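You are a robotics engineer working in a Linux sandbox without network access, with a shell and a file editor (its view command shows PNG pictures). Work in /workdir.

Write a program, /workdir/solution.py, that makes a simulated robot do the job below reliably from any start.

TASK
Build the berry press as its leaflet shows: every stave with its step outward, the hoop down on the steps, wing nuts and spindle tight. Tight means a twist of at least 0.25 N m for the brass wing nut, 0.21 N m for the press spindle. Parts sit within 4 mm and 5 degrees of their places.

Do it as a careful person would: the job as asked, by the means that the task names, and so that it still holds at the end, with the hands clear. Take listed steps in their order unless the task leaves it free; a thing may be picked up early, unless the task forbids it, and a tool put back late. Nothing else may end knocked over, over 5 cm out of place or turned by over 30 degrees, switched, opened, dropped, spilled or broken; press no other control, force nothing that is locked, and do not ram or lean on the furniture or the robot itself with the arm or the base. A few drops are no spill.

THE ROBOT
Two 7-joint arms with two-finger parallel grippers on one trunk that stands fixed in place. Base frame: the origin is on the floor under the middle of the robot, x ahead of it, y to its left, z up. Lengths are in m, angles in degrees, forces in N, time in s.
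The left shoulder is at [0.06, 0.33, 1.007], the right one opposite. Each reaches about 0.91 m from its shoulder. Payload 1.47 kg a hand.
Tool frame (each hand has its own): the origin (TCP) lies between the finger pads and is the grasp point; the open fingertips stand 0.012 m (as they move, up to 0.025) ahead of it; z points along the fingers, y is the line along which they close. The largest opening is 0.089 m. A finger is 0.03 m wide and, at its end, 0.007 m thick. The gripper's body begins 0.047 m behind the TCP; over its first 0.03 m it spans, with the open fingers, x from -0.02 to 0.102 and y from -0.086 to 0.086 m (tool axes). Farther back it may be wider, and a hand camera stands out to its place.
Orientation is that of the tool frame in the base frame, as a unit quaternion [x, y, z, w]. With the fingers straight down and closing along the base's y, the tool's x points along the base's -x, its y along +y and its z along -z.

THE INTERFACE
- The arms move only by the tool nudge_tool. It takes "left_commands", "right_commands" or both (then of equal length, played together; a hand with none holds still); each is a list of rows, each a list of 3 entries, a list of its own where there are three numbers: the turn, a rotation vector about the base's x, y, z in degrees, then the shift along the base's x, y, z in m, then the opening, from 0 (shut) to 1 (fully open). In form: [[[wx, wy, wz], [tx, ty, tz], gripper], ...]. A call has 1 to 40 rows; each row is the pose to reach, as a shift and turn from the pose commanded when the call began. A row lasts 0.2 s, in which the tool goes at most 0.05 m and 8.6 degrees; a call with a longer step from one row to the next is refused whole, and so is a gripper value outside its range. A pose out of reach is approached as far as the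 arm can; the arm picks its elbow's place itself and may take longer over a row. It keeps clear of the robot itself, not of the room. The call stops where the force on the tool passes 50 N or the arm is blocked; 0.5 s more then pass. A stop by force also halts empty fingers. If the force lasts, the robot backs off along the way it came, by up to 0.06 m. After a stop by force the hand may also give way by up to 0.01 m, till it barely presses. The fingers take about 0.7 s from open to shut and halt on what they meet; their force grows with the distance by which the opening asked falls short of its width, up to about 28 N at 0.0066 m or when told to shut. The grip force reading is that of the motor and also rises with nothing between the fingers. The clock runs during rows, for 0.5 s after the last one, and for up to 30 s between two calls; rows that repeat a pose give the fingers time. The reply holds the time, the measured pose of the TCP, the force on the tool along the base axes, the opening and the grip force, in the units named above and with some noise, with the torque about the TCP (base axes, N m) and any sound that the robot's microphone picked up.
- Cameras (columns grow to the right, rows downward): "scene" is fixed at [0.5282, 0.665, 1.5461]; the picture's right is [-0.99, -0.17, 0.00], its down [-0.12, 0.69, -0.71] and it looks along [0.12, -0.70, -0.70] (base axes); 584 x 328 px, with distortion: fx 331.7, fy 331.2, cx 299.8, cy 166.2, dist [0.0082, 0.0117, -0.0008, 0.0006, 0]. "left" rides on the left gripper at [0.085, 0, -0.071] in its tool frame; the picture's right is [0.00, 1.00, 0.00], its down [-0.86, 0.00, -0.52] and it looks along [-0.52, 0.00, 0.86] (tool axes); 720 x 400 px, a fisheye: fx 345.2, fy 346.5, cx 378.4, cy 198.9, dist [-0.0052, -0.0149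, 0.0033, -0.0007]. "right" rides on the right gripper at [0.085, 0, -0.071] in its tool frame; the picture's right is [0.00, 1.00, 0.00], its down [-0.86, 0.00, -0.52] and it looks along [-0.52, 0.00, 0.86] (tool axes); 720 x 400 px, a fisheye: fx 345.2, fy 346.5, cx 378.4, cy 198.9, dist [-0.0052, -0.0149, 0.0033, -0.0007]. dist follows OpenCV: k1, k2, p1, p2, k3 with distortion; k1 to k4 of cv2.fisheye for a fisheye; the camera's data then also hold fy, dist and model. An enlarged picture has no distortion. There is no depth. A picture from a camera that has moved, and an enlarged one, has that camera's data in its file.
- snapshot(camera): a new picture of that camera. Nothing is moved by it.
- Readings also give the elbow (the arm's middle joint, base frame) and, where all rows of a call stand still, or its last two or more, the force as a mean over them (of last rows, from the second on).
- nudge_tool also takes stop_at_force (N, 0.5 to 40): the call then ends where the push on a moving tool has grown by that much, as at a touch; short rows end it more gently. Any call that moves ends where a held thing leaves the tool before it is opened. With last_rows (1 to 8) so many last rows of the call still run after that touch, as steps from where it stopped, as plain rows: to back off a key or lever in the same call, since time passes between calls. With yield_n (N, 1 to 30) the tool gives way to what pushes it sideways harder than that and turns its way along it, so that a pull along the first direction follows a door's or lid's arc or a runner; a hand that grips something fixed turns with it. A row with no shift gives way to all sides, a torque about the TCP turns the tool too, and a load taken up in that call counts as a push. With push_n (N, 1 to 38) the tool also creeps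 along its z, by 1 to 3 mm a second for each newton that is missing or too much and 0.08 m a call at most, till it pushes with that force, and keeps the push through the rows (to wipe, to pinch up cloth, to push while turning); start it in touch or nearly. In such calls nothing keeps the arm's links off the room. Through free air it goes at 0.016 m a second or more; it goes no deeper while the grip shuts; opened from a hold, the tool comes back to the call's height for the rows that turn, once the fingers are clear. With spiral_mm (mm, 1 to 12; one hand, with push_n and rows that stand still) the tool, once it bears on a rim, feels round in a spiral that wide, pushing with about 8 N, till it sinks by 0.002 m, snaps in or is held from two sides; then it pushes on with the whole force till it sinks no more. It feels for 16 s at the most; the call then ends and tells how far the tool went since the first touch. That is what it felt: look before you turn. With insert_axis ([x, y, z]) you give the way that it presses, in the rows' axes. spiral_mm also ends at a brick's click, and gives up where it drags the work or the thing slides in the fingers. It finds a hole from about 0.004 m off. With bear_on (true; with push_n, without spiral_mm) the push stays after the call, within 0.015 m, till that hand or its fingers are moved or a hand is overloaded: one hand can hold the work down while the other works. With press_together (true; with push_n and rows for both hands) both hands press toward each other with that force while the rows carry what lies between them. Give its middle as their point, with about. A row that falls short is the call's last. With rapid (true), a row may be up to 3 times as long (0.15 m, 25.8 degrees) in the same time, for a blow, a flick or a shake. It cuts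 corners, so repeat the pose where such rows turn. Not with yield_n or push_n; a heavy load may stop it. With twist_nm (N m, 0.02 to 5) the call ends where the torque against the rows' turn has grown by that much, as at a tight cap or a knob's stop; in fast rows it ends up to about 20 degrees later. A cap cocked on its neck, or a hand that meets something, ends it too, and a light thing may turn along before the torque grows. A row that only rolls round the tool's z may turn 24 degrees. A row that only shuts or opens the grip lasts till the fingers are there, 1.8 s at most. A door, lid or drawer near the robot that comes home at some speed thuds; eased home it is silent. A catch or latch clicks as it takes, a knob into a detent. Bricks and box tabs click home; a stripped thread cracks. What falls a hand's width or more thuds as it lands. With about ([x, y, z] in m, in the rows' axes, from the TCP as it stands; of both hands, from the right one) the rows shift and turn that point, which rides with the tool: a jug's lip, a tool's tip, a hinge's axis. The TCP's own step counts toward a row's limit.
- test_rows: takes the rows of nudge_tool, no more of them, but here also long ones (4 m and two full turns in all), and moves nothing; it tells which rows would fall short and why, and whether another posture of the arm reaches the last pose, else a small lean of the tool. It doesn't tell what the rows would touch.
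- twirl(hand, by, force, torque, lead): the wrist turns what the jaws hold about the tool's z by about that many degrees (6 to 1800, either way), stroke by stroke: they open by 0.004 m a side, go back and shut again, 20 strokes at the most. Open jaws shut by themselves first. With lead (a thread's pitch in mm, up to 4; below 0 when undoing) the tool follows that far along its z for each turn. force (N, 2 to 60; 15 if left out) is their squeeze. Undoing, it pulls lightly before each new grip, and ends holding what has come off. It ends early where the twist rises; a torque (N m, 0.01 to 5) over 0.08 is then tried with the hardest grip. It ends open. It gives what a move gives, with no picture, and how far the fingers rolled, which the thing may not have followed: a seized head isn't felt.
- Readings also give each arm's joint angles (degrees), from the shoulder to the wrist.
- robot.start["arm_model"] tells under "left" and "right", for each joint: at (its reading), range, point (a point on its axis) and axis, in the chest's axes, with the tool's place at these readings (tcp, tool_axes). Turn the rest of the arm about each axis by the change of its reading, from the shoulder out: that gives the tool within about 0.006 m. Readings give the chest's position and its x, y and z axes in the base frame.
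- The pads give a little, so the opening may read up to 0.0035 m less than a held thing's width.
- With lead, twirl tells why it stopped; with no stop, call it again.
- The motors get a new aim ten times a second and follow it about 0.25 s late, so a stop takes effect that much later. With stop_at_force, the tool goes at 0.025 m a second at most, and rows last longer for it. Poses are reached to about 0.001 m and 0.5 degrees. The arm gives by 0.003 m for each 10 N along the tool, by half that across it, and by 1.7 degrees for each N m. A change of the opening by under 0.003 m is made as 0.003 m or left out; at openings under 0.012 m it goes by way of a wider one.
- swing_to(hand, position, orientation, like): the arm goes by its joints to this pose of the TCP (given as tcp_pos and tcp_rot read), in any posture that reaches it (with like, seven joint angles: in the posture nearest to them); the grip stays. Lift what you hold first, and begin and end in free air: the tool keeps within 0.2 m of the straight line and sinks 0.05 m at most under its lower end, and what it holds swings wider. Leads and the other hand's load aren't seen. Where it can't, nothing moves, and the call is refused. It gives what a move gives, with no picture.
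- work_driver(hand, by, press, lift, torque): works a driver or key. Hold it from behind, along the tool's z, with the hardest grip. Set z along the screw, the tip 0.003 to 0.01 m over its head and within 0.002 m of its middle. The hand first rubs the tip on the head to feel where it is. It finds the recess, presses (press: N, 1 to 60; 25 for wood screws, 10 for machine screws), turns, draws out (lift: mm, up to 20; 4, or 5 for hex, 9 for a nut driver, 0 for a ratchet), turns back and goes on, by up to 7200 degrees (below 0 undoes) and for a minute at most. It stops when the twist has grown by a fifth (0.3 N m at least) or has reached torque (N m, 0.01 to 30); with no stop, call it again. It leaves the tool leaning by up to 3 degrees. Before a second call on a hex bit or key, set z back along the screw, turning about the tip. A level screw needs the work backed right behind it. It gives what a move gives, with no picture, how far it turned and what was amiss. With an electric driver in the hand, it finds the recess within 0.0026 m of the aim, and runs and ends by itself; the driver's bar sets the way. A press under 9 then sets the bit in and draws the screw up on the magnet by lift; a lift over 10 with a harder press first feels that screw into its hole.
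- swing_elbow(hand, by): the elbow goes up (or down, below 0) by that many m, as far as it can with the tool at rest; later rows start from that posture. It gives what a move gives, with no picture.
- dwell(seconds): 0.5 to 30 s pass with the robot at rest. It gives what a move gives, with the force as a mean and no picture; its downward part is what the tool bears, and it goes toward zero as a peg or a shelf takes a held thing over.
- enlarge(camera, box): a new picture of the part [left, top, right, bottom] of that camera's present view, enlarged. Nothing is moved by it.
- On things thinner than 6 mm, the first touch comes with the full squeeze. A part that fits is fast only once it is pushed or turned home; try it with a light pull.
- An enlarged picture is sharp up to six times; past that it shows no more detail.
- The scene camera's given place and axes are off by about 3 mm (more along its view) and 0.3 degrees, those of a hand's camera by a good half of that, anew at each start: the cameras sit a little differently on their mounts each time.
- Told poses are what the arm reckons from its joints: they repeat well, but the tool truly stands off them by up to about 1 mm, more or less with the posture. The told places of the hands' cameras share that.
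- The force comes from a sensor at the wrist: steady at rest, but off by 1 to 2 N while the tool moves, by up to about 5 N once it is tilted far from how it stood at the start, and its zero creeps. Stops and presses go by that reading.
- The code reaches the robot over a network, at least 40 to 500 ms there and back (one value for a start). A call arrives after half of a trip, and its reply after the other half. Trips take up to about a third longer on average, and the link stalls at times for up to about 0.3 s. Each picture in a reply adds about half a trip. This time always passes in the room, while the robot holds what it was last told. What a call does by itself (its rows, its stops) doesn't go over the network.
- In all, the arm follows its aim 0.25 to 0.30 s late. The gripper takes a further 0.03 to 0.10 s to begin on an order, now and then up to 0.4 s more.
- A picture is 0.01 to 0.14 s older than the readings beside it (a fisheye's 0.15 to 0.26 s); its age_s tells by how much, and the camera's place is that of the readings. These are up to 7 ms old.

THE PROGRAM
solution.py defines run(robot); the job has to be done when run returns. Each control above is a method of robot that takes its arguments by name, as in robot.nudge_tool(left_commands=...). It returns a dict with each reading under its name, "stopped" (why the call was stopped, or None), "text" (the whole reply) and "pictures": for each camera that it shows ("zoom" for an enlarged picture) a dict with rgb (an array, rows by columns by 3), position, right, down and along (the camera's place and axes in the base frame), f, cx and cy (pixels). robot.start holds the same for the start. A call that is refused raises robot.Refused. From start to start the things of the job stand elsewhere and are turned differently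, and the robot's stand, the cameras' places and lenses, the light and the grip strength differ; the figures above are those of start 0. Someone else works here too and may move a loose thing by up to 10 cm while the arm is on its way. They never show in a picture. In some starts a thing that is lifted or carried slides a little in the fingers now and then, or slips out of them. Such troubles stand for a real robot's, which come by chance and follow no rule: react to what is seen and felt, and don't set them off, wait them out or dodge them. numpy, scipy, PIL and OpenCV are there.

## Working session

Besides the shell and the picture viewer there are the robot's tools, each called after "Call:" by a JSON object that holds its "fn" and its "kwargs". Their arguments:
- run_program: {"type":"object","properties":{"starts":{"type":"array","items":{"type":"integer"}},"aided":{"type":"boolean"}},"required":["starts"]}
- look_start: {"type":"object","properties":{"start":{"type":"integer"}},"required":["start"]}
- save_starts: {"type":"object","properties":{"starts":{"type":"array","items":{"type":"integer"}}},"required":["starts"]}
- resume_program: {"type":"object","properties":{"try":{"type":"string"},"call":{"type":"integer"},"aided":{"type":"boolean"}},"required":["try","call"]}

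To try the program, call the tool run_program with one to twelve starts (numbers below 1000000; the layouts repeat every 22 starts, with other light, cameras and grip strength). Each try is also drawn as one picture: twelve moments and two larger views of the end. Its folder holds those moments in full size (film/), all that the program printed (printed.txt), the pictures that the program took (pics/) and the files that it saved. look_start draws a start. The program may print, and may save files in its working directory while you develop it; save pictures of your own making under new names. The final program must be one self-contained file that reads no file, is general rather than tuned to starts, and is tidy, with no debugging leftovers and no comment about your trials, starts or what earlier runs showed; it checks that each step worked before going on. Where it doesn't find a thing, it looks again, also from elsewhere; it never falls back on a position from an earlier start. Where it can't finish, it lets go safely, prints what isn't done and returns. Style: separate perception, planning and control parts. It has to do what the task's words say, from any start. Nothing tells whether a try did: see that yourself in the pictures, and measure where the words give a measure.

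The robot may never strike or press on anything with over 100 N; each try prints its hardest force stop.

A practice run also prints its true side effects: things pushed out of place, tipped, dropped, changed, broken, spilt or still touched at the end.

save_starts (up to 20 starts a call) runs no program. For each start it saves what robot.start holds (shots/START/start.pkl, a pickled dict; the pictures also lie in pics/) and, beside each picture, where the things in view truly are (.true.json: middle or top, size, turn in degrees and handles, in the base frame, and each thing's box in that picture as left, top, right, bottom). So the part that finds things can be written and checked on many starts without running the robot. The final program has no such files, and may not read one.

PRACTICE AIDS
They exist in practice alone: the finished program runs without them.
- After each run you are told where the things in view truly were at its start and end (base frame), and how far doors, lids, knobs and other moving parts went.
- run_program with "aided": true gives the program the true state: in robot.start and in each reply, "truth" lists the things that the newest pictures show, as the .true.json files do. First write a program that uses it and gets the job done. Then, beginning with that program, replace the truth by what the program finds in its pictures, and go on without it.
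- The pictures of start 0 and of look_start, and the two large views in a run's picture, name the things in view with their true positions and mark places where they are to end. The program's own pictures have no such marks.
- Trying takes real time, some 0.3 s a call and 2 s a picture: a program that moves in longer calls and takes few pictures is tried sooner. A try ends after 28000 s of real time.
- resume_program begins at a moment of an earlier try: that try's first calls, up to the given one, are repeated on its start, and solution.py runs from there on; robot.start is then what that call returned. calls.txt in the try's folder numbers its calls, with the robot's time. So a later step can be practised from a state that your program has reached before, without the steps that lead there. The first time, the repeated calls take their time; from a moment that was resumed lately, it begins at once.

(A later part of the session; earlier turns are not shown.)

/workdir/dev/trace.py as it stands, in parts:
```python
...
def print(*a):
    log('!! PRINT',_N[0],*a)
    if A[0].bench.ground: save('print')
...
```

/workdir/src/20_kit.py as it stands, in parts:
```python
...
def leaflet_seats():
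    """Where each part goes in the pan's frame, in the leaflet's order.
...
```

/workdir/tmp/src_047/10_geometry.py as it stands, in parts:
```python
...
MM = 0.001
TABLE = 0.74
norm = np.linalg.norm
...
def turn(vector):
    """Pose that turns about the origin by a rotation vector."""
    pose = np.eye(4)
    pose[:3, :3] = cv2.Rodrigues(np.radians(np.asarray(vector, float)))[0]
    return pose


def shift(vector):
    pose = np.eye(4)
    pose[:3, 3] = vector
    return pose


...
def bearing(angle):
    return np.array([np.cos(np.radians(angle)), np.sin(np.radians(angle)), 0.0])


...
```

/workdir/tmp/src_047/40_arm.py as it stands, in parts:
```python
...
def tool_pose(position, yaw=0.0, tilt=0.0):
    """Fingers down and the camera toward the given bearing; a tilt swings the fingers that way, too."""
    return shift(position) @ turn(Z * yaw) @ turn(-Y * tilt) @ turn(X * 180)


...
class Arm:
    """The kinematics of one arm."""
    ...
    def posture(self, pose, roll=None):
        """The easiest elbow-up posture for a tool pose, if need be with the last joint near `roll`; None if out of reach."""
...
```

```bash
cd /workdir && cp tmp/src_047/20_kit.py src/20_kit.py && OMP_NUM_THREADS=1 python - <<'E'
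import glob
for f in sorted(glob.glob('/workdir/src/[1-9]*.py')): exec(compile(open(f).read(),f,'exec'))
arms=[Arm(s,[0,0,1.007]) for s in('left','right')]
for z in(.846,.893,.93,.975):
    print(z,[max(d for d in np.arange(.55,.8,.002) if arms[0].posture(tool_pose(arms[0].shoulder*[1,1,0]+bearing(-28)*d+Z*z,yaw))).round(3) for yaw in(-100,80)])
S=leaflet_seats()[:12]
for p in[(602,-75,-45),(599,-45,-54),(599,39,-55),(601,16,-52),(603,65,-59),(607,52,-57),(603,59,-53),(646,-45,-62),(599,-66,-62),(605,40,-65),(599,7,-49),(603,-51,-67)]:
    pan=shift([p[0]*MM,p[1]*MM,TABLE])@turn(Z*p[2])
    print(p,[int(1000*min(norm(((pan@s.pose)[:3,3]-a.shoulder)[:2]) for a in arms)) for s in S])
E
grep -n "^class DragPlanner" -A75 src/*.py | cut -d- -f3- | cut -c1-150; grep -n "def can_leave" -A28 src/*.py | cut -d- -f3-
```

```text
0.846 [np.float64(0.71), np.float64(0.71)]
0.893 [np.float64(0.702), np.float64(0.702)]
0.93 [np.float64(0.694), np.float64(0.694)]
0.975 [np.float64(0.68), np.float64(0.68)]
(602, -75, -45) [657, 631, 597, 562, 537, 529, 543, 572, 608, 641, 662, 668]
(599, -45, -54) [665, 629, 600, 585, 555, 540, 546, 570, 605, 640, 666, 678]
(599, 39, -55) [630, 594, 562, 544, 547, 568, 586, 606, 639, 675, 678, 660]
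(601, 16, -52) [637, 601, 571, 556, 562, 573, 577, 600, 634, 669, 689, 669]
(603, 65, -59) [629, 593, 560, 538, 536, 554, 586, 619, 650, 670, 672, 657]
(607, 52, -57) [635, 599, 566, 546, 546, 566, 599, 618, 650, 680, 680, 664]
(603, 59, -53) [624, 588, 556, 539, 541, 563, 596, 622, 655, 674, 672, 654]
(646, -45, -62) [716, 680, 648, 628, 602, 584, 585, 606, 639, 675, 703, 719]
(599, -66, -62) [666, 649, 617, 583, 551, 532, 534, 555, 588, 623, 652, 667]
(605, 40, -65) [646, 611, 577, 553, 548, 564, 589, 603, 633, 669, 686, 673]
(599, 7, -49) [635, 600, 571, 559, 567, 566, 573, 597, 632, 666, 690, 668]
(603, -51, -67) [678, 651, 618, 597, 567, 545, 542, 559, 591, 627, 657, 676]
src/42_planner.py:244:class DragPlanner:
    """Plans how the pan, too heavy to lift, is slid to where the hands reach all of it from above.

    Drawn by a point off its middle, it swings in behind that point like a trailer.
    """

    FOOT_RADIUS = 0.1
    OUTLINE = np.vstack([circle(0.1), box((-0.126, 0.126), (-0.014, 0.014), [0])])

    def __init__(self, relief, arms, pan, staves):
        self.relief, self.arms, self.pan, self.staves = relief, arms, pan, staves

    def slid(self, pinch, pulls):
        """The poses of the pan after each of the straight pulls on a point of it."""
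        lever = self.pan.pose[:3, :3] @ (pinch * [1, 1, 0])
        skew = np.radians(wrapped(heading(lever) - heading(pulls.T)))
        decay = np.exp(-norm(pulls, axis=1) * norm(lever) / (lever @ lever + self.FOOT_RADIUS ** 2))
        swings = turns(Z, np.degrees(2 * np.arctan(np.tan(skew / 2) * decay) - skew))
        poses = np.tile(self.pan.pose, (len(pulls), 1, 1))
        poses[:, :3, :3] = swings @ self.pan.pose[:3, :3]
        poses[:, :3, 3] += lever + pulls - swings @ lever
        return poses

    def awkwardness(self, poses):
        """For each pose of the pan, how far it is from easy reach and how much its rods crowd the staves in the racks."""
        def placed(points):
            return points @ poses[:, :3, :3].transpose(0, 2, 1) + poses[:, None, :3, 3]

        def reach(points, arms):
            return np.min([norm((points - arm.shoulder)[..., :2], axis=2) for arm in arms], 0).max(1)

        rods, pockets = placed(RODS), placed(circle(POCKET_RADIUS, 0, 12))
        beyond = [reach(rods, self.arms[1:]) - 0.65, 4 * (reach(rods, self.arms) - 0.67), reach(pockets, self.arms) - 0.66]
        gaps = [norm(apply(inverse(stave.pose), rods)[..., :2] / [0.055, 0.09], axis=2) for stave in self.staves]
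        inland = self.relief.ground.inland[Ground.PATCH.cells(placed(self.OUTLINE))].min(1)
        return ((np.maximum(beyond, 0) ** 2).sum(0) / 0.03 ** 2 + sum(ramp(gap, 1.1, 0.7).sum(1) for gap in gaps)
                + 200 * ramp(inland, 0.012, 0))

    def best(self, arm):
        """A grasp and the poses through which it takes the pan; None where no pull is worth it."""
        pulls = box(np.arange(-0.26, 0.1, 0.008), np.arange(-0.16, 0.161, 0.01), [0])
        pulls = pulls[norm(pulls, axis=1) > 0.02]
        skin = PAN.shape.skin[(PAN.shape.skin[:, 2] < 0.008) & (norm(PAN.shape.skin, axis=1) > 0.085)] + 4 * MM * Z
        limit, best = self.awkwardness(self.pan.pose[None])[0] - 1.5, None
        options = [(self.awkwardness(self.slid(grip.point, pulls)) + 2 * norm(pulls, axis=1), grip) for grip in PAN.grips]
        for costs, grip in sorted(options, key=lambda option: option[0].min()):
            for k in np.argsort(costs)[:(costs < limit).sum()]:
                way = self.slid(grip.point, np.linspace(0, pulls[k], int(norm(pulls[k]) / 0.008) + 2))
                if self.relief.rise(apply(way[-1], skin), 8) < 0 and all(self.relief.rise(apply(pose, skin), 2) < 0 for pose in way[:2:-1]):
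                    transfer = GraspPlanner(self.relief, [arm], PAN, GraspPlanner.VIEWING, grips=[grip]).best([way[0]], [way[-1]])
                    if transfer and costs[k] + 0.2 * transfer.cost < limit:
                        limit, best = costs[k] + 0.2 * transfer.cost, (transfer, way)
                    break
        return best


HANDY_AREA = (0.5, -0.55), (0.88, 0.4)


def remoteness(spot):
    """How far a spot lies outside the handy area."""
    return norm(spot[:2] - np.clip(spot[:2], *HANDY_AREA))


def steady_rests(kind):
    """The ways in which a part can safely be left on the table, the handiest first. From a slant, it tips toward upright."""
    pitches = {NUT: (0, 25, 90, 128), BEAM: (0, 40, 90, 130, 180), PLATE: (0, 45, 60, 140)}.get(kind)
    if pitches:
        return [kind.resting(turn(X * pitch)) for pitch in pitches]
    return {TUBE: kind.rests[::-1], SPINDLE: kind.rests[1:2]}.get(kind, kind.rests)


def unhandiness(relief, arm, spot):
    """How far a spot on the table is from an arm's easy reach, how crowded, and how near to the edge."""
    crowding = max(0, relief.rise(circle(0.03) + spot, 20)) + max(0, relief.rise(circle(0.06, 0.04) + spot, 20))
    return max(0.58, norm((spot - arm.shoulder)[:2])) + 2 * crowding + 2 * max(0, 0.1 - relief.ground.from_edge(spot))
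src/42_planner.py:218:    def can_leave(self, pose):
        return self._clear(self.way_up(pose), min(3, self.relief.clearance(apply(pose, self.points))))

    def _climb(self, pose, height, inward):
        """The corners of a way up that leans toward the shoulder where the arm would get too short."""
        corners, depth = [pose], pose[2, 3] - apply(pose, self.points)[:, 2].min()
        for level in np.linspace(pose[2, 3], height, int((height - pose[2, 3]) / 0.02) + 2)[1:]:
            lower, straight = pose, lifted(pose, level - pose[2, 3])
            pose = self.arm.leaned_into_reach(straight, depth)
            if not np.allclose(pose, straight):
                corners.append(lower)
        return [*corners, pose, shift(self.arm.inward(pose) * inward) @ pose]

    def _clear(self, poses, margin):
        steps = (pose for pair in zip(poses, poses[1:]) for pose in interpolate(*pair, 0.022, 8))
        return not margin or all(self.relief.rise(apply(pose, self.points), margin) <= 0 for pose in steps)

    def _final_roll(self, poses, roll):
        for pose in poses:
            posture = self.arm.posture(pose, roll)
            if posture is None or self.relief.rise(forearm_points(posture), 12) > 0:
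                return np.inf
            roll = posture.joints[6]
        return roll


class DragPlanner:
    """Plans how the pan, too heavy to lift, is slid to where the hands reach all of it from above.
```

```bash
cd /workdir && ls && cmp solution.py tmp/solution_049.py && echo same && diff -r src tmp/src_047; wc -l solution.py
```

```text
build.sh
dev
log.txt
mont.py
pics
runs
shots
solution.py
src
start0
tmp
same
diff -r src/60_job.py tmp/src_047/60_job.py
356,357d355
<     UPRIGHT_REACH = 0.645
< 
368c366
<         self.seats[:12] = self.hardest_first(self.seats[:6]) + self.hardest_first(self.seats[6:12])
---
>         self.seats[:12] = self.farthest_first(self.seats[:6]) + self.farthest_first(self.seats[6:12])
420,433c418,422
<     def hardest_first(self, seats):
<         """The seats of one step of the leaflet, first those at which the hand needs the room of a neighbour.
< 
<         At the far ones it has to lean toward its shoulder; at those beside a rod it has to keep away from that.
<         """
<         pan, arms = self.bench.pan.pose, self.bench.arms
<         own = max(arms, key=lambda arm: arm.sign * sum((pan @ seat.pose - pan)[1, 3] for seat in seats))
< 
<         def ease(seat):
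<             place = (pan @ seat.pose)[:3, 3]
<             handy = any(norm((place - arm.shoulder)[:2]) < self.UPRIGHT_REACH for arm in arms)
<             return handy * norm(RODS - seat.pose[:3, 3], axis=1).min().round(3), -norm(place - own.shoulder)
< 
<         return sorted(seats, key=ease)
---
>     def farthest_first(self, seats):
>         """The seats of one step of the leaflet, in the order that leaves the hand on their side room to lean toward its shoulder."""
>         pan = self.bench.pan.pose
>         arm = max(self.bench.arms, key=lambda arm: arm.sign * sum((pan @ seat.pose - pan)[1, 3] for seat in seats))
>         return sorted(seats, key=lambda seat: -norm((pan @ seat.pose)[:3, 3] - arm.shoulder))
2426 solution.py
```

```bash
cd /workdir && cat src/60_job.py
```

```text
# ======================================================================================================================
# The job
# ======================================================================================================================

class Impasse(Exception):
    """The job cannot be finished."""


class Bench:
    """The two hands, and what is known of the things on the table.

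    `built` has each fitted part's pose in the pan's frame; `seats` are those that are still to be filled.
    """

    SURVEY = {"left": [(0.69, 0.36), (0.54, 0.27), (0.69, 0.15), (0.54, 0.05)],
              "right": [(0.54, -0.44), (0.69, -0.36), (0.54, -0.22), (0.69, -0.12)]}
    SECOND_SURVEY = {"left": [(0.6, 0.48), (0.75, 0.27), (0.46, 0.16), (0.62, 0.02)],
                     "right": [(0.62, -0.55), (0.75, -0.42), (0.46, -0.32), (0.75, -0.24), (0.6, -0.08)]}

    def __init__(self, robot):
        readings = dict(robot.start)
        self.hands = [Hand(robot, side, readings) for side in ("left", "right")]
        self.arms = [hand.arm for hand in self.hands]
        self.things, self.built, self.seats, self.ground = [], {}, leaflet_seats(), None

    def loose(self, kind=None):
        return [thing for thing in self.things if thing not in self.built and kind in (None, thing.kind)]

    @property
    def pan(self):
        return self.loose(PAN)[0]

    def relief(self, *without):
        """The heights of all things but the given ones, and of the hands that hold any of them."""
        busy = [hand.gripper for hand in self.hands if hand.load and hand.load not in without]
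        return Relief(self.ground, [thing for thing in self.things if thing not in without] + busy)

    @staticmethod
    def rest_pose(hand):
        """Tool pose out of the other hand's way, with the camera turned toward the middle of the table."""
        return displaced(tool_pose([0.5, 0.42 * hand.arm.sign, 1.06], 0, 25), -X * 30 * hand.arm.sign, 0)

    @staticmethod
    def overhead(hand, x, y):
        """Tool pose that has the camera high over a spot, or as near to that as the arm gets."""
        pose = tool_pose(Z * 0, 0, 31 + 60 * max(0, 0.69 - x))
        return hand.arm.within_reach(shift([x, y, 1.16] - apply(pose, CAMERA[:3, 3])) @ pose)

    def travel(self, hand, end, again=False):
        """Takes a hand over everything to a pose, or to as near above it as is clear; an arm that has flipped over is set right first."""
        relief, points = self.relief(hand.load), hand.points
        ends = [lifted(end, max(0, relief.rise(apply(end, points), margin))) for margin in (5, 2, 1)]
        end = hand.arm.within_reach(next(filter(hand.arm.reaches, ends), ends[0]))
        if apart(hand.pose, end) < 2 * MM and norm(rotation_between(hand.pose, end)) < 1.5 and not hand.tangled:
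            return
        planner = RoutePlanner(relief, hand.arm, points)
        route = None if hand.tangled else planner.best(hand.pose, end, hand.reading("joint angles")[6])
        if route is None:
            hand.move(*planner.way_up(hand.pose), step=0.005, stop_at_force=15)
            hand.untangle()
            route = planner.best(hand.pose, end, hand.reading("joint angles")[6])
        if route is None:
            raise Setback("there is no clear way for the hand")
        roomy, tight = planner.split(route)
        if hand.move(*roomy) or apart(hand.pose, roomy[-1]) > 0.012:
            if again or not hand.tangled:
                raise Setback("the hand was held up on its way")
            self.travel(hand, end, True)
        elif tight and hand.move(*tight, step=0.005, stop_at_force=7):
            hand.move(roomy[-1], step=0.01)

    def use(self, arm):
        """Gets the other hand out of the way; returns the hand of the arm."""
        for hand in self.hands:
            if hand.arm is not arm and not hand.load:
                self.travel(hand, self.rest_pose(hand))
        return self.hands[self.arms.index(arm)]

    def views_over(self, hand, spots):
        views = []
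        hand.width = FULL_OPENING
        for spot in spots:
            if self.ground:
                self.travel(hand, self.overhead(hand, *spot))
            else:
                hand.move(self.overhead(hand, *spot))
            views.append(hand.look())
        return views

    def survey(self, spots):
        return [view for hand in self.hands if not hand.load for view in self.views_over(self.use(hand.arm), spots[hand.side])]

    def take_stock(self):
        """Calibrates the cameras and finds all parts of the kit."""
        waiting = list(self.hands)
        for hand in self.hands * 2:
            with contextlib.suppress(Setback):
                if hand in waiting:
                    hand.swing(hand.arm.posture(self.overhead(hand, *self.SURVEY[hand.side][0])).joints)
                    waiting.remove(hand)
        views = []
        for hand in self.hands:
            own = self.views_over(hand, self.SURVEY[hand.side])
            hand.move(self.rest_pose(hand))
            hand.mount = camera_mount(own)
            for view in own:
                view.pose = view.told @ hand.mount
            views += own
        self.things = find_kit(views)
        if missing_from(self.things):
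            for hand in self.hands:
                views += self.views_over(hand, self.SECOND_SURVEY[hand.side])
                hand.move(self.rest_pose(hand))
            self.things = find_kit(views)
        if missing_from(self.things):
            raise Impasse("not found: " + ", ".join(kind.name for kind in missing_from(self.things)))
        self.ground = Ground(views, self.things)

    def views_around(self, place):
        hand = min((hand for hand in self.hands if not hand.load), key=lambda hand: norm(place - hand.arm.shoulder))
        spots = [(max(place[0] + dx, 0.46), place[1] + dy * hand.arm.sign) for dx, dy in ((-0.1, -0.06), (0.02, 0.07))]
        return self.views_over(self.use(hand.arm), spots)

    def locate(self, part, places, enough=0.47):
        """Finds a part again: around some places and then, unless what shows there is like it enough, all over the table."""
        places = np.array(places[:1] if norm((places[-1] - places[0])[:2]) < 0.06 else places)
        views = [view for place in places for view in self.views_around(place)]
        if part.kind is self.seats[0].kind and norm((places[-1] - self.pan.middle)[:2]) < 0.16:
            self.seek_in_seat(part, self.seats[0], views[-2:])
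        track(Search(views, places.min(0) - 0.27, places.max(0) + 0.27, self.ground), self.loose(), self.things, part)
        for spots, least in ((self.SURVEY, enough), (self.SECOND_SURVEY, LEAST_LIKENESS)):
            if part.likeness < least:
                views += self.survey(spots)
                track(Search(views, *WORK_AREA, self.ground), self.loose(), self.things, part)
        self.follow_pan()
        if part.likeness < LEAST_LIKENESS:
            raise Impasse(f"the {part.kind.name} is not to be found")

    def seek_in_seat(self, part, seat, views):
        """Takes a part that was lost over the press to have dropped into its seat, if the views show it there."""
        self.register(views[0])
        dropped, others = part.at(self.pan.pose @ seat.pose), [thing for thing in self.things if thing is not part]
        fit_seated(dropped, dropped.pose, seat.entry, views, others)
        if likeness(dropped, views, others) > LEAST_LIKENESS + 0.1:
            part.pose = dropped.pose

    def follow_pan(self):
        self.pan.pose = levelled(self.pan.pose)
        for part, place in self.built.items():
            part.pose = self.pan.pose @ place

    def register(self, view):
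        """Corrects the pose of the press to what a view shows; returns their agreement. A level view tells no distance."""
        before, level = lifted(self.pan.pose, TABLE - self.pan.pose[2, 3]), view.pose[2, 2] > -0.3
        slack = (2, 0.03, 0.5, 0.05, 0.05, 0.05) if level else (4, 4, 0.5, 0.05, 0.05, 0.7)
        pan, others = self.pan.at(before), [thing for thing in self.things if thing is not self.pan]
        score = fit_pose(pan, [view], others, 4 * MM, slack, frame(pan.middle, pan.middle - view.eye, Z))
        if score > LEAST_AGREEMENT:
            self.pan.pose = pan.pose
        nudged = [displaced(before, Z * yaw, [x, y, 0]) for x, y, yaw in box(*[np.linspace(-0.012, 0.012, 5)] * 2, (-5, 0, 5))]
        if score < 0.7 and not level and best_fit(pan, nudged, [view], others, slack) > max(score + 0.12, 0.72):
            self.pan.pose = pan.pose
        self.follow_pan()
        return score

    def watch(self, hand):
        """Views of the press from the hand that works at it and, from the side, from the other one."""
        view, other = hand.look(), self.hands[hand is self.hands[0]]
        self.register(view)
        side = other.look(np.vstack([apply(self.pan.pose, PAN.shape.corners), hand.pose[:3, 3]]))
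        side.fingers.append(hand.gripper)
        return [view, side] if align(side, self.pan, self.things) > LEAST_AGREEMENT else [view]

    def measure(self, hand, views):
        """Finds how the load sits in a hand; returns whether that is much as it was thought to be."""
        part, before = hand.load, hand.load.pose
        fit_held(part, hand.pose, hand.opening, views, self.things, inverse(hand.grasp.tool))
        if part.kind is STAVE and len(views) > 1:
            tell_ends(part, views, self.things, 12)
        hand.hold = inverse(hand.pose) @ part.pose
        return norm(apply(part.pose - before, part.shape.corners), axis=1).max() < 5 * MM


class Handler:
    """Takes parts up, puts them down, and recovers from setbacks."""

    ATTEMPTS = 18
    EASY = 6

    def __init__(self, bench):
        self.bench = bench
        self.part = self.origin = None
        self.shunned = []

    def persist(self, step, *arguments):
        """Repeats a step till it reports success; after a setback, the part in question is put down and found again."""
        setback = None
        for attempt in range(self.ATTEMPTS):
            try:
                if setback and self.part:
                    self.recover(setback, thorough=attempt % 3 == 2)
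                setback = None
                if step(*arguments):
                    self.shunned.clear()
                    return
            except Setback as error:
                setback = error
                print(f"Setback: {setback}.")
        raise Impasse(setback or "a step did not come off")

    def recover(self, setback, thorough):
        for hand in self.bench.hands:
            if hand.load is self.part:
                self.put_aside(hand)
        places = setback.places or [self.part.middle]
        if self.origin is not None:
            self.part.pose, self.origin = self.origin, None
        self.bench.locate(self.part, places, 0.75 if thorough else SURE)

    def plan(self, part, ends, entry, arms=None):
        planner = GraspPlanner(self.bench.relief(part), arms or self.bench.arms, part.kind, entry, part.kind.firm_grips)
        return planner.best([part.pose], ends, self.shunned)

    def choose(self, parts, ends, entry):
        """The first of some parts that has an easy transfer, else the one with the least hard, and that transfer."""
        best = parts[0], None
        for part in parts:
            transfer = self.plan(part, ends, entry)
            if transfer and transfer.cost < self.EASY:
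                return part, transfer
            if transfer and (best[1] is None or transfer.cost < best[1].cost - 1):
                best = part, transfer
        return best

    def close_in(self, hand, part, pose, opening=0.0):
        """Takes an open hand to a pose near a part, and makes sure of how that lies: from two sides unless it is upright."""
        hand.width, views = max(0.06, opening), []
        sideways = unit(pose[:3, 1] * [1, 1, 0])
        aside = shift(sideways * np.copysign(0.07, sideways @ hand.arm.inward(pose)) + Z * 0.03) @ pose
        for stop in [pose] if is_upright(part.pose) else [aside, pose]:
            self.bench.travel(hand, stop)
            if hand.tangled:
                self.bench.travel(hand, stop)
            views.append(hand.look(apply(part.pose, part.shape.corners)))
        if refit(part, views, self.bench.things) < LEAST_AGREEMENT + 0.12 * (part.kind is NUT):
            raise Setback(f"the {part.kind.name} is not where it was")

    def sight(self, hand, part, transfer):
        """Takes a close look at a part that is to be grasped; returns the tool pose for that."""
        grasp, planned = transfer.grasp, transfer.start @ transfer.grasp.tool
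        self.shunned.append(planned)
        self.close_in(hand, part, planned @ transfer.approach, grasp.opening)
        change, pads = part.pose @ inverse(self.origin), apply(planned, Z * 0.015)
        tool = (shift(apply(change, pads)) @ turn(Z * (heading((change @ planned)[:3, 1]) - heading(planned[:3, 1])))
                @ shift(-pads) @ planned)
        if apart(tool, planned) > 3 * MM or norm(rotation_between(self.origin, part.pose)) > 4:
            room = self.bench.relief(part).clearance(apply(tool, hand_points(grasp.width, grasp.opening)))
            tipped = angle_between(change[:3, 2], Z) > 15 and is_upright(self.origin)
            if tipped or not (room and hand.arm.reaches(tool) and is_sound(part.shape, inverse(tool) @ part.pose, grasp.width)):
                self.part = None
                raise Setback(f"the {part.kind.name} needs another grasp")
        part.pose = change @ transfer.start
        return tool

    def grasp(self, part, transfer):
        """Closes a hand on a part; returns that hand. A part that rolls up between the fingers is let settle there first."""
        self.part, self.origin = part, part.pose
        hand, grasp = self.bench.use(transfer.arm), transfer.grasp
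        tool = self.sight(hand, part, transfer)
        hand.width = grasp.opening
        before = tool @ transfer.approach
        hand.move_over(before)
        hand.move(before, tool, step=0.005, stop_at_force=7)
        if apart(hand.pose, tool) > 3.5 * MM or not -4.5 * MM < hand.grip(0) - grasp.width < 2.8 * MM:
            hand.grip(min(grasp.opening, hand.opening + 5 * MM))
            hand.release(grasp.opening, transfer.approach)
            raise Setback(f"the fingers did not get round the {part.kind.name}")
        self.shunned.pop()
        hand.load, hand.grasp = part, grasp
        hand.hold = shift(apply(inverse(hand.pose), tool[:3, 3]) * [1, 0, 1]) @ inverse(tool) @ part.pose
        return hand

    def take(self, part, transfer):
        """Lifts a part; one that sticks or slides toward the fingertips is set back."""
        hand = self.grasp(part, transfer)
        start, opening = hand.aim, hand.opening
        if hand.move(lifted(start, 0.04), step=0.01) or hand.opening < opening - 3 * MM:
            hand.feel(start, 4)
            hand.release(transfer.grasp.opening, transfer.approach)
            raise Setback(f"the {part.kind.name} did not come along")
        return hand

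    def let_go(self, hand, retreat):
        """Lets go of a load; of the spindle widely where there is room, lest its bar come down on the fingers."""
        self.origin, wide = None, 0.07
        roomy = (hand.load and hand.load.kind is SPINDLE
                 and self.bench.relief(hand.load).clearance(apply(hand.pose, hand_points(wide, wide))))
        hand.release(wide if roomy else hand.grasp.opening, retreat)

    def put_down(self, hand, end, retreat):
        self.bench.travel(hand, lifted(end, HOVER) @ inverse(hand.hold))
        if not self.bench.measure(hand, [hand.look()]):
            self.bench.travel(hand, lifted(end, HOVER) @ inverse(hand.hold))
        tool = end @ inverse(hand.hold)
        hand.feel(tool, 4, beyond=0.012)
        self.let_go(hand, retreat)

    def put_aside(self, hand):
        """Leaves the load of a hand on a free spot of the table: steadily, else as it is held, else with the fingers down."""
        self.part, kind = hand.load, hand.load.kind
        relief = self.bench.relief(hand.load)
        planner, grasp = GraspPlanner(relief, [hand.arm], kind, HOVER), hand.grasp._replace(tool=inverse(hand.hold))
        rests = [*steady_rests(kind), kind.resting(self.part.pose), kind.resting(tool_pose(Z * 0) @ hand.hold)]
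        for drop, rest, margin in itertools.product((0, 0.008, 0.025), rests, (12, 5)):
            poses = sum(resting_places(self.part, rest, relief, hand.arm, 8, margin), [])
            end = planner.best_end(hand.arm, grasp, [lifted(pose, drop) @ twin for pose in poses for twin in kind.twins])
            if end is not None:
                return self.put_down(hand, end, shift(-Z * GraspPlanner.VIEWING))
        raise Impasse(f"there is no room to put the {kind.name} down")

    def ferry(self, part, ends, entry):
        """Moves a part that cannot go straight to its place to where it is easier to take, or else one that crowds it."""
        bench, moved = self.bench, part
        transfer = plan_ferry(bench.relief(part), bench.arms, part, ends, entry, self.shunned)
        for other in bench.loose():
            if not transfer and other is not part and other.kind in SMALL_PARTS and gap_between(other, part) < 0.025:
                moved, transfer = other, plan_removal(bench.relief(other), bench.arms, other, part)
        if transfer:
            self.put_down(self.take(moved, transfer), transfer.end, transfer.retreat)
        else:
            self.push(part)
        bench.locate(self.part, [self.part.middle])

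    def push(self, part):
        """Pushes a part that cannot be grasped where it lies into the open."""
        self.part, self.origin = part, part.pose
        plan = plan_push(self.bench.relief(part), self.bench.arms, part, self.shunned)
        if plan is None:
            raise Setback(f"there is no way to take the {part.kind.name}")
        arm, start, end = plan
        hand = self.bench.use(arm)
        self.close_in(hand, part, tool_pose(part.middle + Z * 0.07, heading((end - start)[:3, 3])))
        self.origin = None
        self.shunned.append(shift(part.middle))
        hand.grip(0)
        self.bench.travel(hand, lifted(start, 0.045))
        if hand.feel(start, 5) < 4 * MM:
            hand.move(lifted(end, (hand.aim - start)[2, 3]), step=0.005, stop_at_force=5, yield_n=4)
        hand.move(lifted(hand.aim, 0.035), step=0.01)
        part.pose = shift((end - start)[:3, 3]) @ part.pose


class Assembly:
    """Goes through the steps of the leaflet."""

    UPRIGHT_REACH = 0.645

    def __init__(self, robot):
        self.bench = Bench(robot)
        self.handler = Handler(self.bench)
        self.seats = self.bench.seats
        self.pulls = 0

    def build(self):
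        self.bench.take_stock()
        for step in (self.lift_beam, self.draw_pan_near, self.lay_beam_aside):
            self.handler.persist(step)
        self.seats[:12] = self.hardest_first(self.seats[:6]) + self.hardest_first(self.seats[6:12])
        while self.seats:
            self.handler.persist(self.install, self.seats[0])
            if self.seats[0].kind in THREADS:
                self.handler.persist(self.tighten, self.seats[0], self.handler.part)
            self.seats.pop(0)

    def withdraw(self):
        """Puts down what is still held and takes both hands clear."""
        for hand in self.bench.hands * 2 if self.bench.ground else ():
            with contextlib.suppress(Setback, Impasse):
                if hand.load:
                    self.handler.put_aside(hand)
            with contextlib.suppress(Setback):
                self.bench.travel(hand, self.bench.rest_pose(hand))

    def lift_beam(self):
        """Holds the beam out of the pan's way."""
        beam = self.bench.loose(BEAM)[0]
        for arm in self.bench.arms:
            transfer = self.handler.plan(beam, [beam.pose], 0.06, [arm])
            if transfer:
                hand = self.handler.take(beam, transfer)
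                self.bench.travel(hand, tool_pose([0.68, 0.31 * arm.sign, 0.92], 0 if abs(heading(hand.pose[:3, 0])) < 150 else 180))
                break
        return True

    def draw_pan_near(self):
        """Gives the pan a pull toward where the hands reach all of it; returns True once none is needed."""
        bench, pan = self.bench, self.bench.pan
        hand = next(hand for hand in bench.hands[::-1] if not hand.load)
        relief = bench.relief(pan, *(other.load for other in bench.hands))
        pull = DragPlanner(relief, bench.arms, pan, bench.loose(STAVE)).best(hand.arm)
        if pull is None or self.pulls == 3:
            return True
        transfer, way = pull
        self.handler.grasp(pan, transfer)
        self.pulls += 1
        with contextlib.suppress(Setback):
            hand.drag([pose @ inverse(hand.hold) for pose in way[1:]])
        hand.grasp = hand.grasp._replace(opening=hand.grasp.width + 6 * MM)
        self.handler.let_go(hand, transfer.retreat)
        bench.locate(pan, [pan.middle])
        return False

    def lay_beam_aside(self):
        for hand in self.bench.hands:
            if hand.load:
                self.handler.put_aside(self.bench.use(hand.arm))
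                self.bench.locate(self.handler.part, [self.handler.part.middle])
        return True

    def hardest_first(self, seats):
        """The seats of one step of the leaflet, first those at which the hand needs the room of a neighbour.

        At the far ones it has to lean toward its shoulder; at those beside a rod it has to keep away from that.
        """
        pan, arms = self.bench.pan.pose, self.bench.arms
        own = max(arms, key=lambda arm: arm.sign * sum((pan @ seat.pose - pan)[1, 3] for seat in seats))

        def ease(seat):
            place = (pan @ seat.pose)[:3, 3]
            handy = any(norm((place - arm.shoulder)[:2]) < self.UPRIGHT_REACH for arm in arms)
            return handy * norm(RODS - seat.pose[:3, 3], axis=1).min().round(3), -norm(place - own.shoulder)

        return sorted(seats, key=ease)

    def candidates(self, seat):
        """The loose parts for a seat, the fittest first: each hand serves the seats on its own side."""
        pan, (left, right) = self.bench.pan, self.bench.arms

        def leftness(point):
            return norm(point - right.shoulder) - norm(point - left.shoulder)

        def unfitness(part):
            distance = norm((part.middle - pan.pose[:3, 3])[:2])
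            return distance > 0.1, (part.middle[1] > pan.pose[1, 3]) != (match.middle[1] > pan.pose[1, 3]), part.pose[2, 2] < 0.9, distance

        parts = sorted(self.bench.loose(seat.kind), key=lambda part: leftness(part.middle))
        places = [leftness((pan.pose @ other.pose)[:3, 3]) for other in self.seats if other.kind is seat.kind]
        match = parts[sum(place < places[0] for place in places)]
        return sorted(parts, key=unfitness)

    def install(self, seat):
        """Brings a part to its seat, or a stage nearer; returns whether it now sits there."""
        bench, handler = self.bench, self.handler
        place, parts = bench.pan.pose @ seat.pose, self.candidates(seat)
        if any(self.accept(seat, part) for part in parts):
            return True
        if seat.kind is HOOP and apart(parts[0].pose, place) < 0.02:
            return self.inspect(self.press_down(parts[0]), seat, parts[0])
        twins = [turn(Z * angle) for angle in range(0, 360, 20)] if seat.kind in THREADS else seat.kind.twins
        ends, entry = [lifted(place, seat.gap) @ twin for twin in twins], seat.entry - seat.gap + HOVER
        strayed = norm((parts[0].middle - bench.pan.pose[:3, 3])[:2]) < 0.1
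        part, transfer = handler.choose(parts[:1 if strayed else 4], ends, entry)
        if transfer is None:
            handler.ferry(part, ends, entry)
            return False
        hand = handler.take(part, transfer)
        handler.shunned.append(transfer.end @ transfer.grasp.tool)
        end = frame(transfer.end[:3, 3], (handler.shunned[-1] @ hand.hold)[:3, 1], Z) if seat.kind in THREADS else transfer.end
        self.insert(hand, seat, inverse(bench.pan.pose) @ end, entry)
        handler.let_go(hand, transfer.retreat)
        return self.inspect(hand, seat, part)

    def insert(self, hand, seat, place, entry):
        """Lowers the load of a hand from the height `entry` to a place in the pan's frame."""
        bench = self.bench
        for _ in range(4):
            bench.travel(hand, lifted(bench.pan.pose @ place, entry) @ inverse(hand.hold))
            if not bench.measure(hand, bench.watch(hand)):
                continue
            tool, beyond = bench.pan.pose @ place @ inverse(hand.hold), 5 * MM * (seat.gap < 0.01)
            if bench.relief(hand.load).rise(apply(tool, hand.gripper.shape.skin), 0) > 3 * MM:
                break
            if hand.feel(tool, 5, beyond) < 3.5 * MM:
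                return
            if hand.work_in(tool[2, 3], beyond):
                bench.measure(hand, bench.watch(hand))
                if abs(hand.load.pose[2, 2]) > 0.97 and norm((hand.load.pose - bench.pan.pose @ place)[:2, 3]) < 8 * MM:
                    return
            hand.move(lifted(hand.pose, entry - (hand.pose - tool)[2, 3]), step=0.008)
        raise Setback(f"{seat.name} did not go in")

    def inspect(self, hand, seat, part):
        """Looks how a part that was let go over its seat has settled; returns True if it sits there."""
        bench, views = self.bench, self.bench.watch(hand)
        if (fit_seated(part, bench.pan.pose @ seat.pose, seat.gap + 0.008, views, bench.things) < LEAST_AGREEMENT
                or not self.accept(seat, part)):
            raise Setback(f"{seat.name} is not seen in its place")
        return True

    def accept(self, seat, part):
        """Counts a part as built in if it sits in its seat, or on its thread. The beam then serves as a landmark with the pan."""
        bench = self.bench
        if not sits(part, bench.pan.pose @ seat.pose, seat.gap + 3 * MM if seat.kind in THREADS else 0):
            return False
        self.handler.part, bench.built[part] = part, inverse(bench.pan.pose) @ part.pose
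        if seat.kind is BEAM:
            bench.things.remove(part)
            bench.pan.shape = bench.pan.shape.joined(part.shape, seat.pose[:3, 3])
        return True

    def press_down(self, hoop):
        """Presses with shut fingers on the high side of a hoop that has stuck on the staves; returns the hand."""
        self.handler.part = hoop
        rim = max(apply(hoop.pose, circle(0.0775, 0.016)), key=lambda point: point[2])
        poses = [frame(rim + Z * fingertip(0), sign * (rim - hoop.middle), -Z) for sign in (1, -1)]
        arm, tool = easiest(self.bench.arms, poses)
        hand = self.bench.use(arm)
        hand.grip(0)
        self.bench.travel(hand, lifted(tool, HOVER))
        hand.feel(tool, 15, beyond=0.03)
        hand.move(lifted(hand.aim, 0.06), step=0.02)
        hand.grip(0.06)
        return hand

    def tighten(self, seat, part):
        """Screws a part down from above; returns whether it ended tight on its seat."""
        bench, thread = self.bench, THREADS[seat.kind]
        width, span = seat.kind.grips[0].width, np.ptp(part.shape.corners[:, 0])
        stance = tool_pose(Z * (3.5 * MM + fingertip(width)))
        arm, tool = easiest(bench.arms, [levelled(part.pose) @ twin @ stance for twin in seat.kind.twins])
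        hand = bench.use(arm)
        hand.width = span + 10 * MM
        bench.travel(hand, arm.leaned_into_reach(lifted(tool, 0.05), 0.05))
        self.inspect(hand, seat, part)
        place = bench.pan.pose @ seat.pose
        tool = min((levelled(part.pose) @ twin @ stance for twin in seat.kind.twins), key=lambda pose: norm(pose - hand.pose))
        hand.move(lifted(tool, 0.024))
        if hand.feel(tool, 7) > 3.5 * MM:
            raise Setback(f"the fingers did not get round {seat.name}")
        tight = hand.screw(thread, (place @ stance)[2, 3])
        hand.move(lifted(hand.aim, 0.024), arm.leaned_into_reach(lifted(hand.aim, 0.05), 0.05), step=0.02)
        return self.inspect(hand, seat, part) and tight and sits(part, bench.pan.pose @ seat.pose)


def run(robot):
    assembly = Assembly(robot)
    try:
        assembly.build()
        print("The berry press is built.")
    except (Setback, Impasse) as reason:
        print(f"Stopped, because {reason}. Not done: {', '.join(seat.name for seat in assembly.seats)}.")
    finally:
        assembly.withdraw()
```

```bash
cd /workdir && cat dev/dry_rod.py; cat build.sh; ls dev; nproc
```

```text
import sys; ARGS=sys.argv[1:]; sys.argv=['x']
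exec(open('/workdir/dev/dry.py').read())
_ins=Assembly.insert
def insert(s,hand,seat,place,entry):
    if seat.kind is STAVE:
        tool=s.bench.pan.pose@place@inverse(hand.hold)
        r=min(apply(inverse(tool)@s.bench.pan.pose,RODS+Z*.162),key=norm)*1000
        OUT.append('%s%s'%(seat.name[6:],hand.side[0])+('(%d)'%r[0])*int(abs(r[0])<55)+('t%d'%tilt(tool))*(tilt(tool)>0))
    _ins(s,hand,seat,place,entry)
Assembly.insert=insert
for L in ARGS: dry(int(L))
#!/bin/bash
# usage: build.sh [extra files appended]
cd /workdir; cat src/[1-9]*.py "$@" > solution.py; python -c "import ast;ast.parse(open('/workdir/solution.py').read())"; wc -l solution.py
allfind.py
base0.py
cases.py
corpus.py
det.py
drawdrop.py
drops.py
dry.py
dry_aside.py
dry_rod.py
dv.py
ed.py
gr.py
gr.sh
keep.sh
kit_parametric.py
last.py
lg.sh
meas.py
mischief.py
mix.py
nutgrips.py
one.py
only_drag.py
only_survey.py
ov.py
plan.py
r275.py
r275b.py
r323.py
r446.py
retrack.py
six.py
state.py
stats.py
sum.py
t1.py
t2.py
t3.py
t4.py
t_survey.py
tail.py
trace.py
unused.py
2
```

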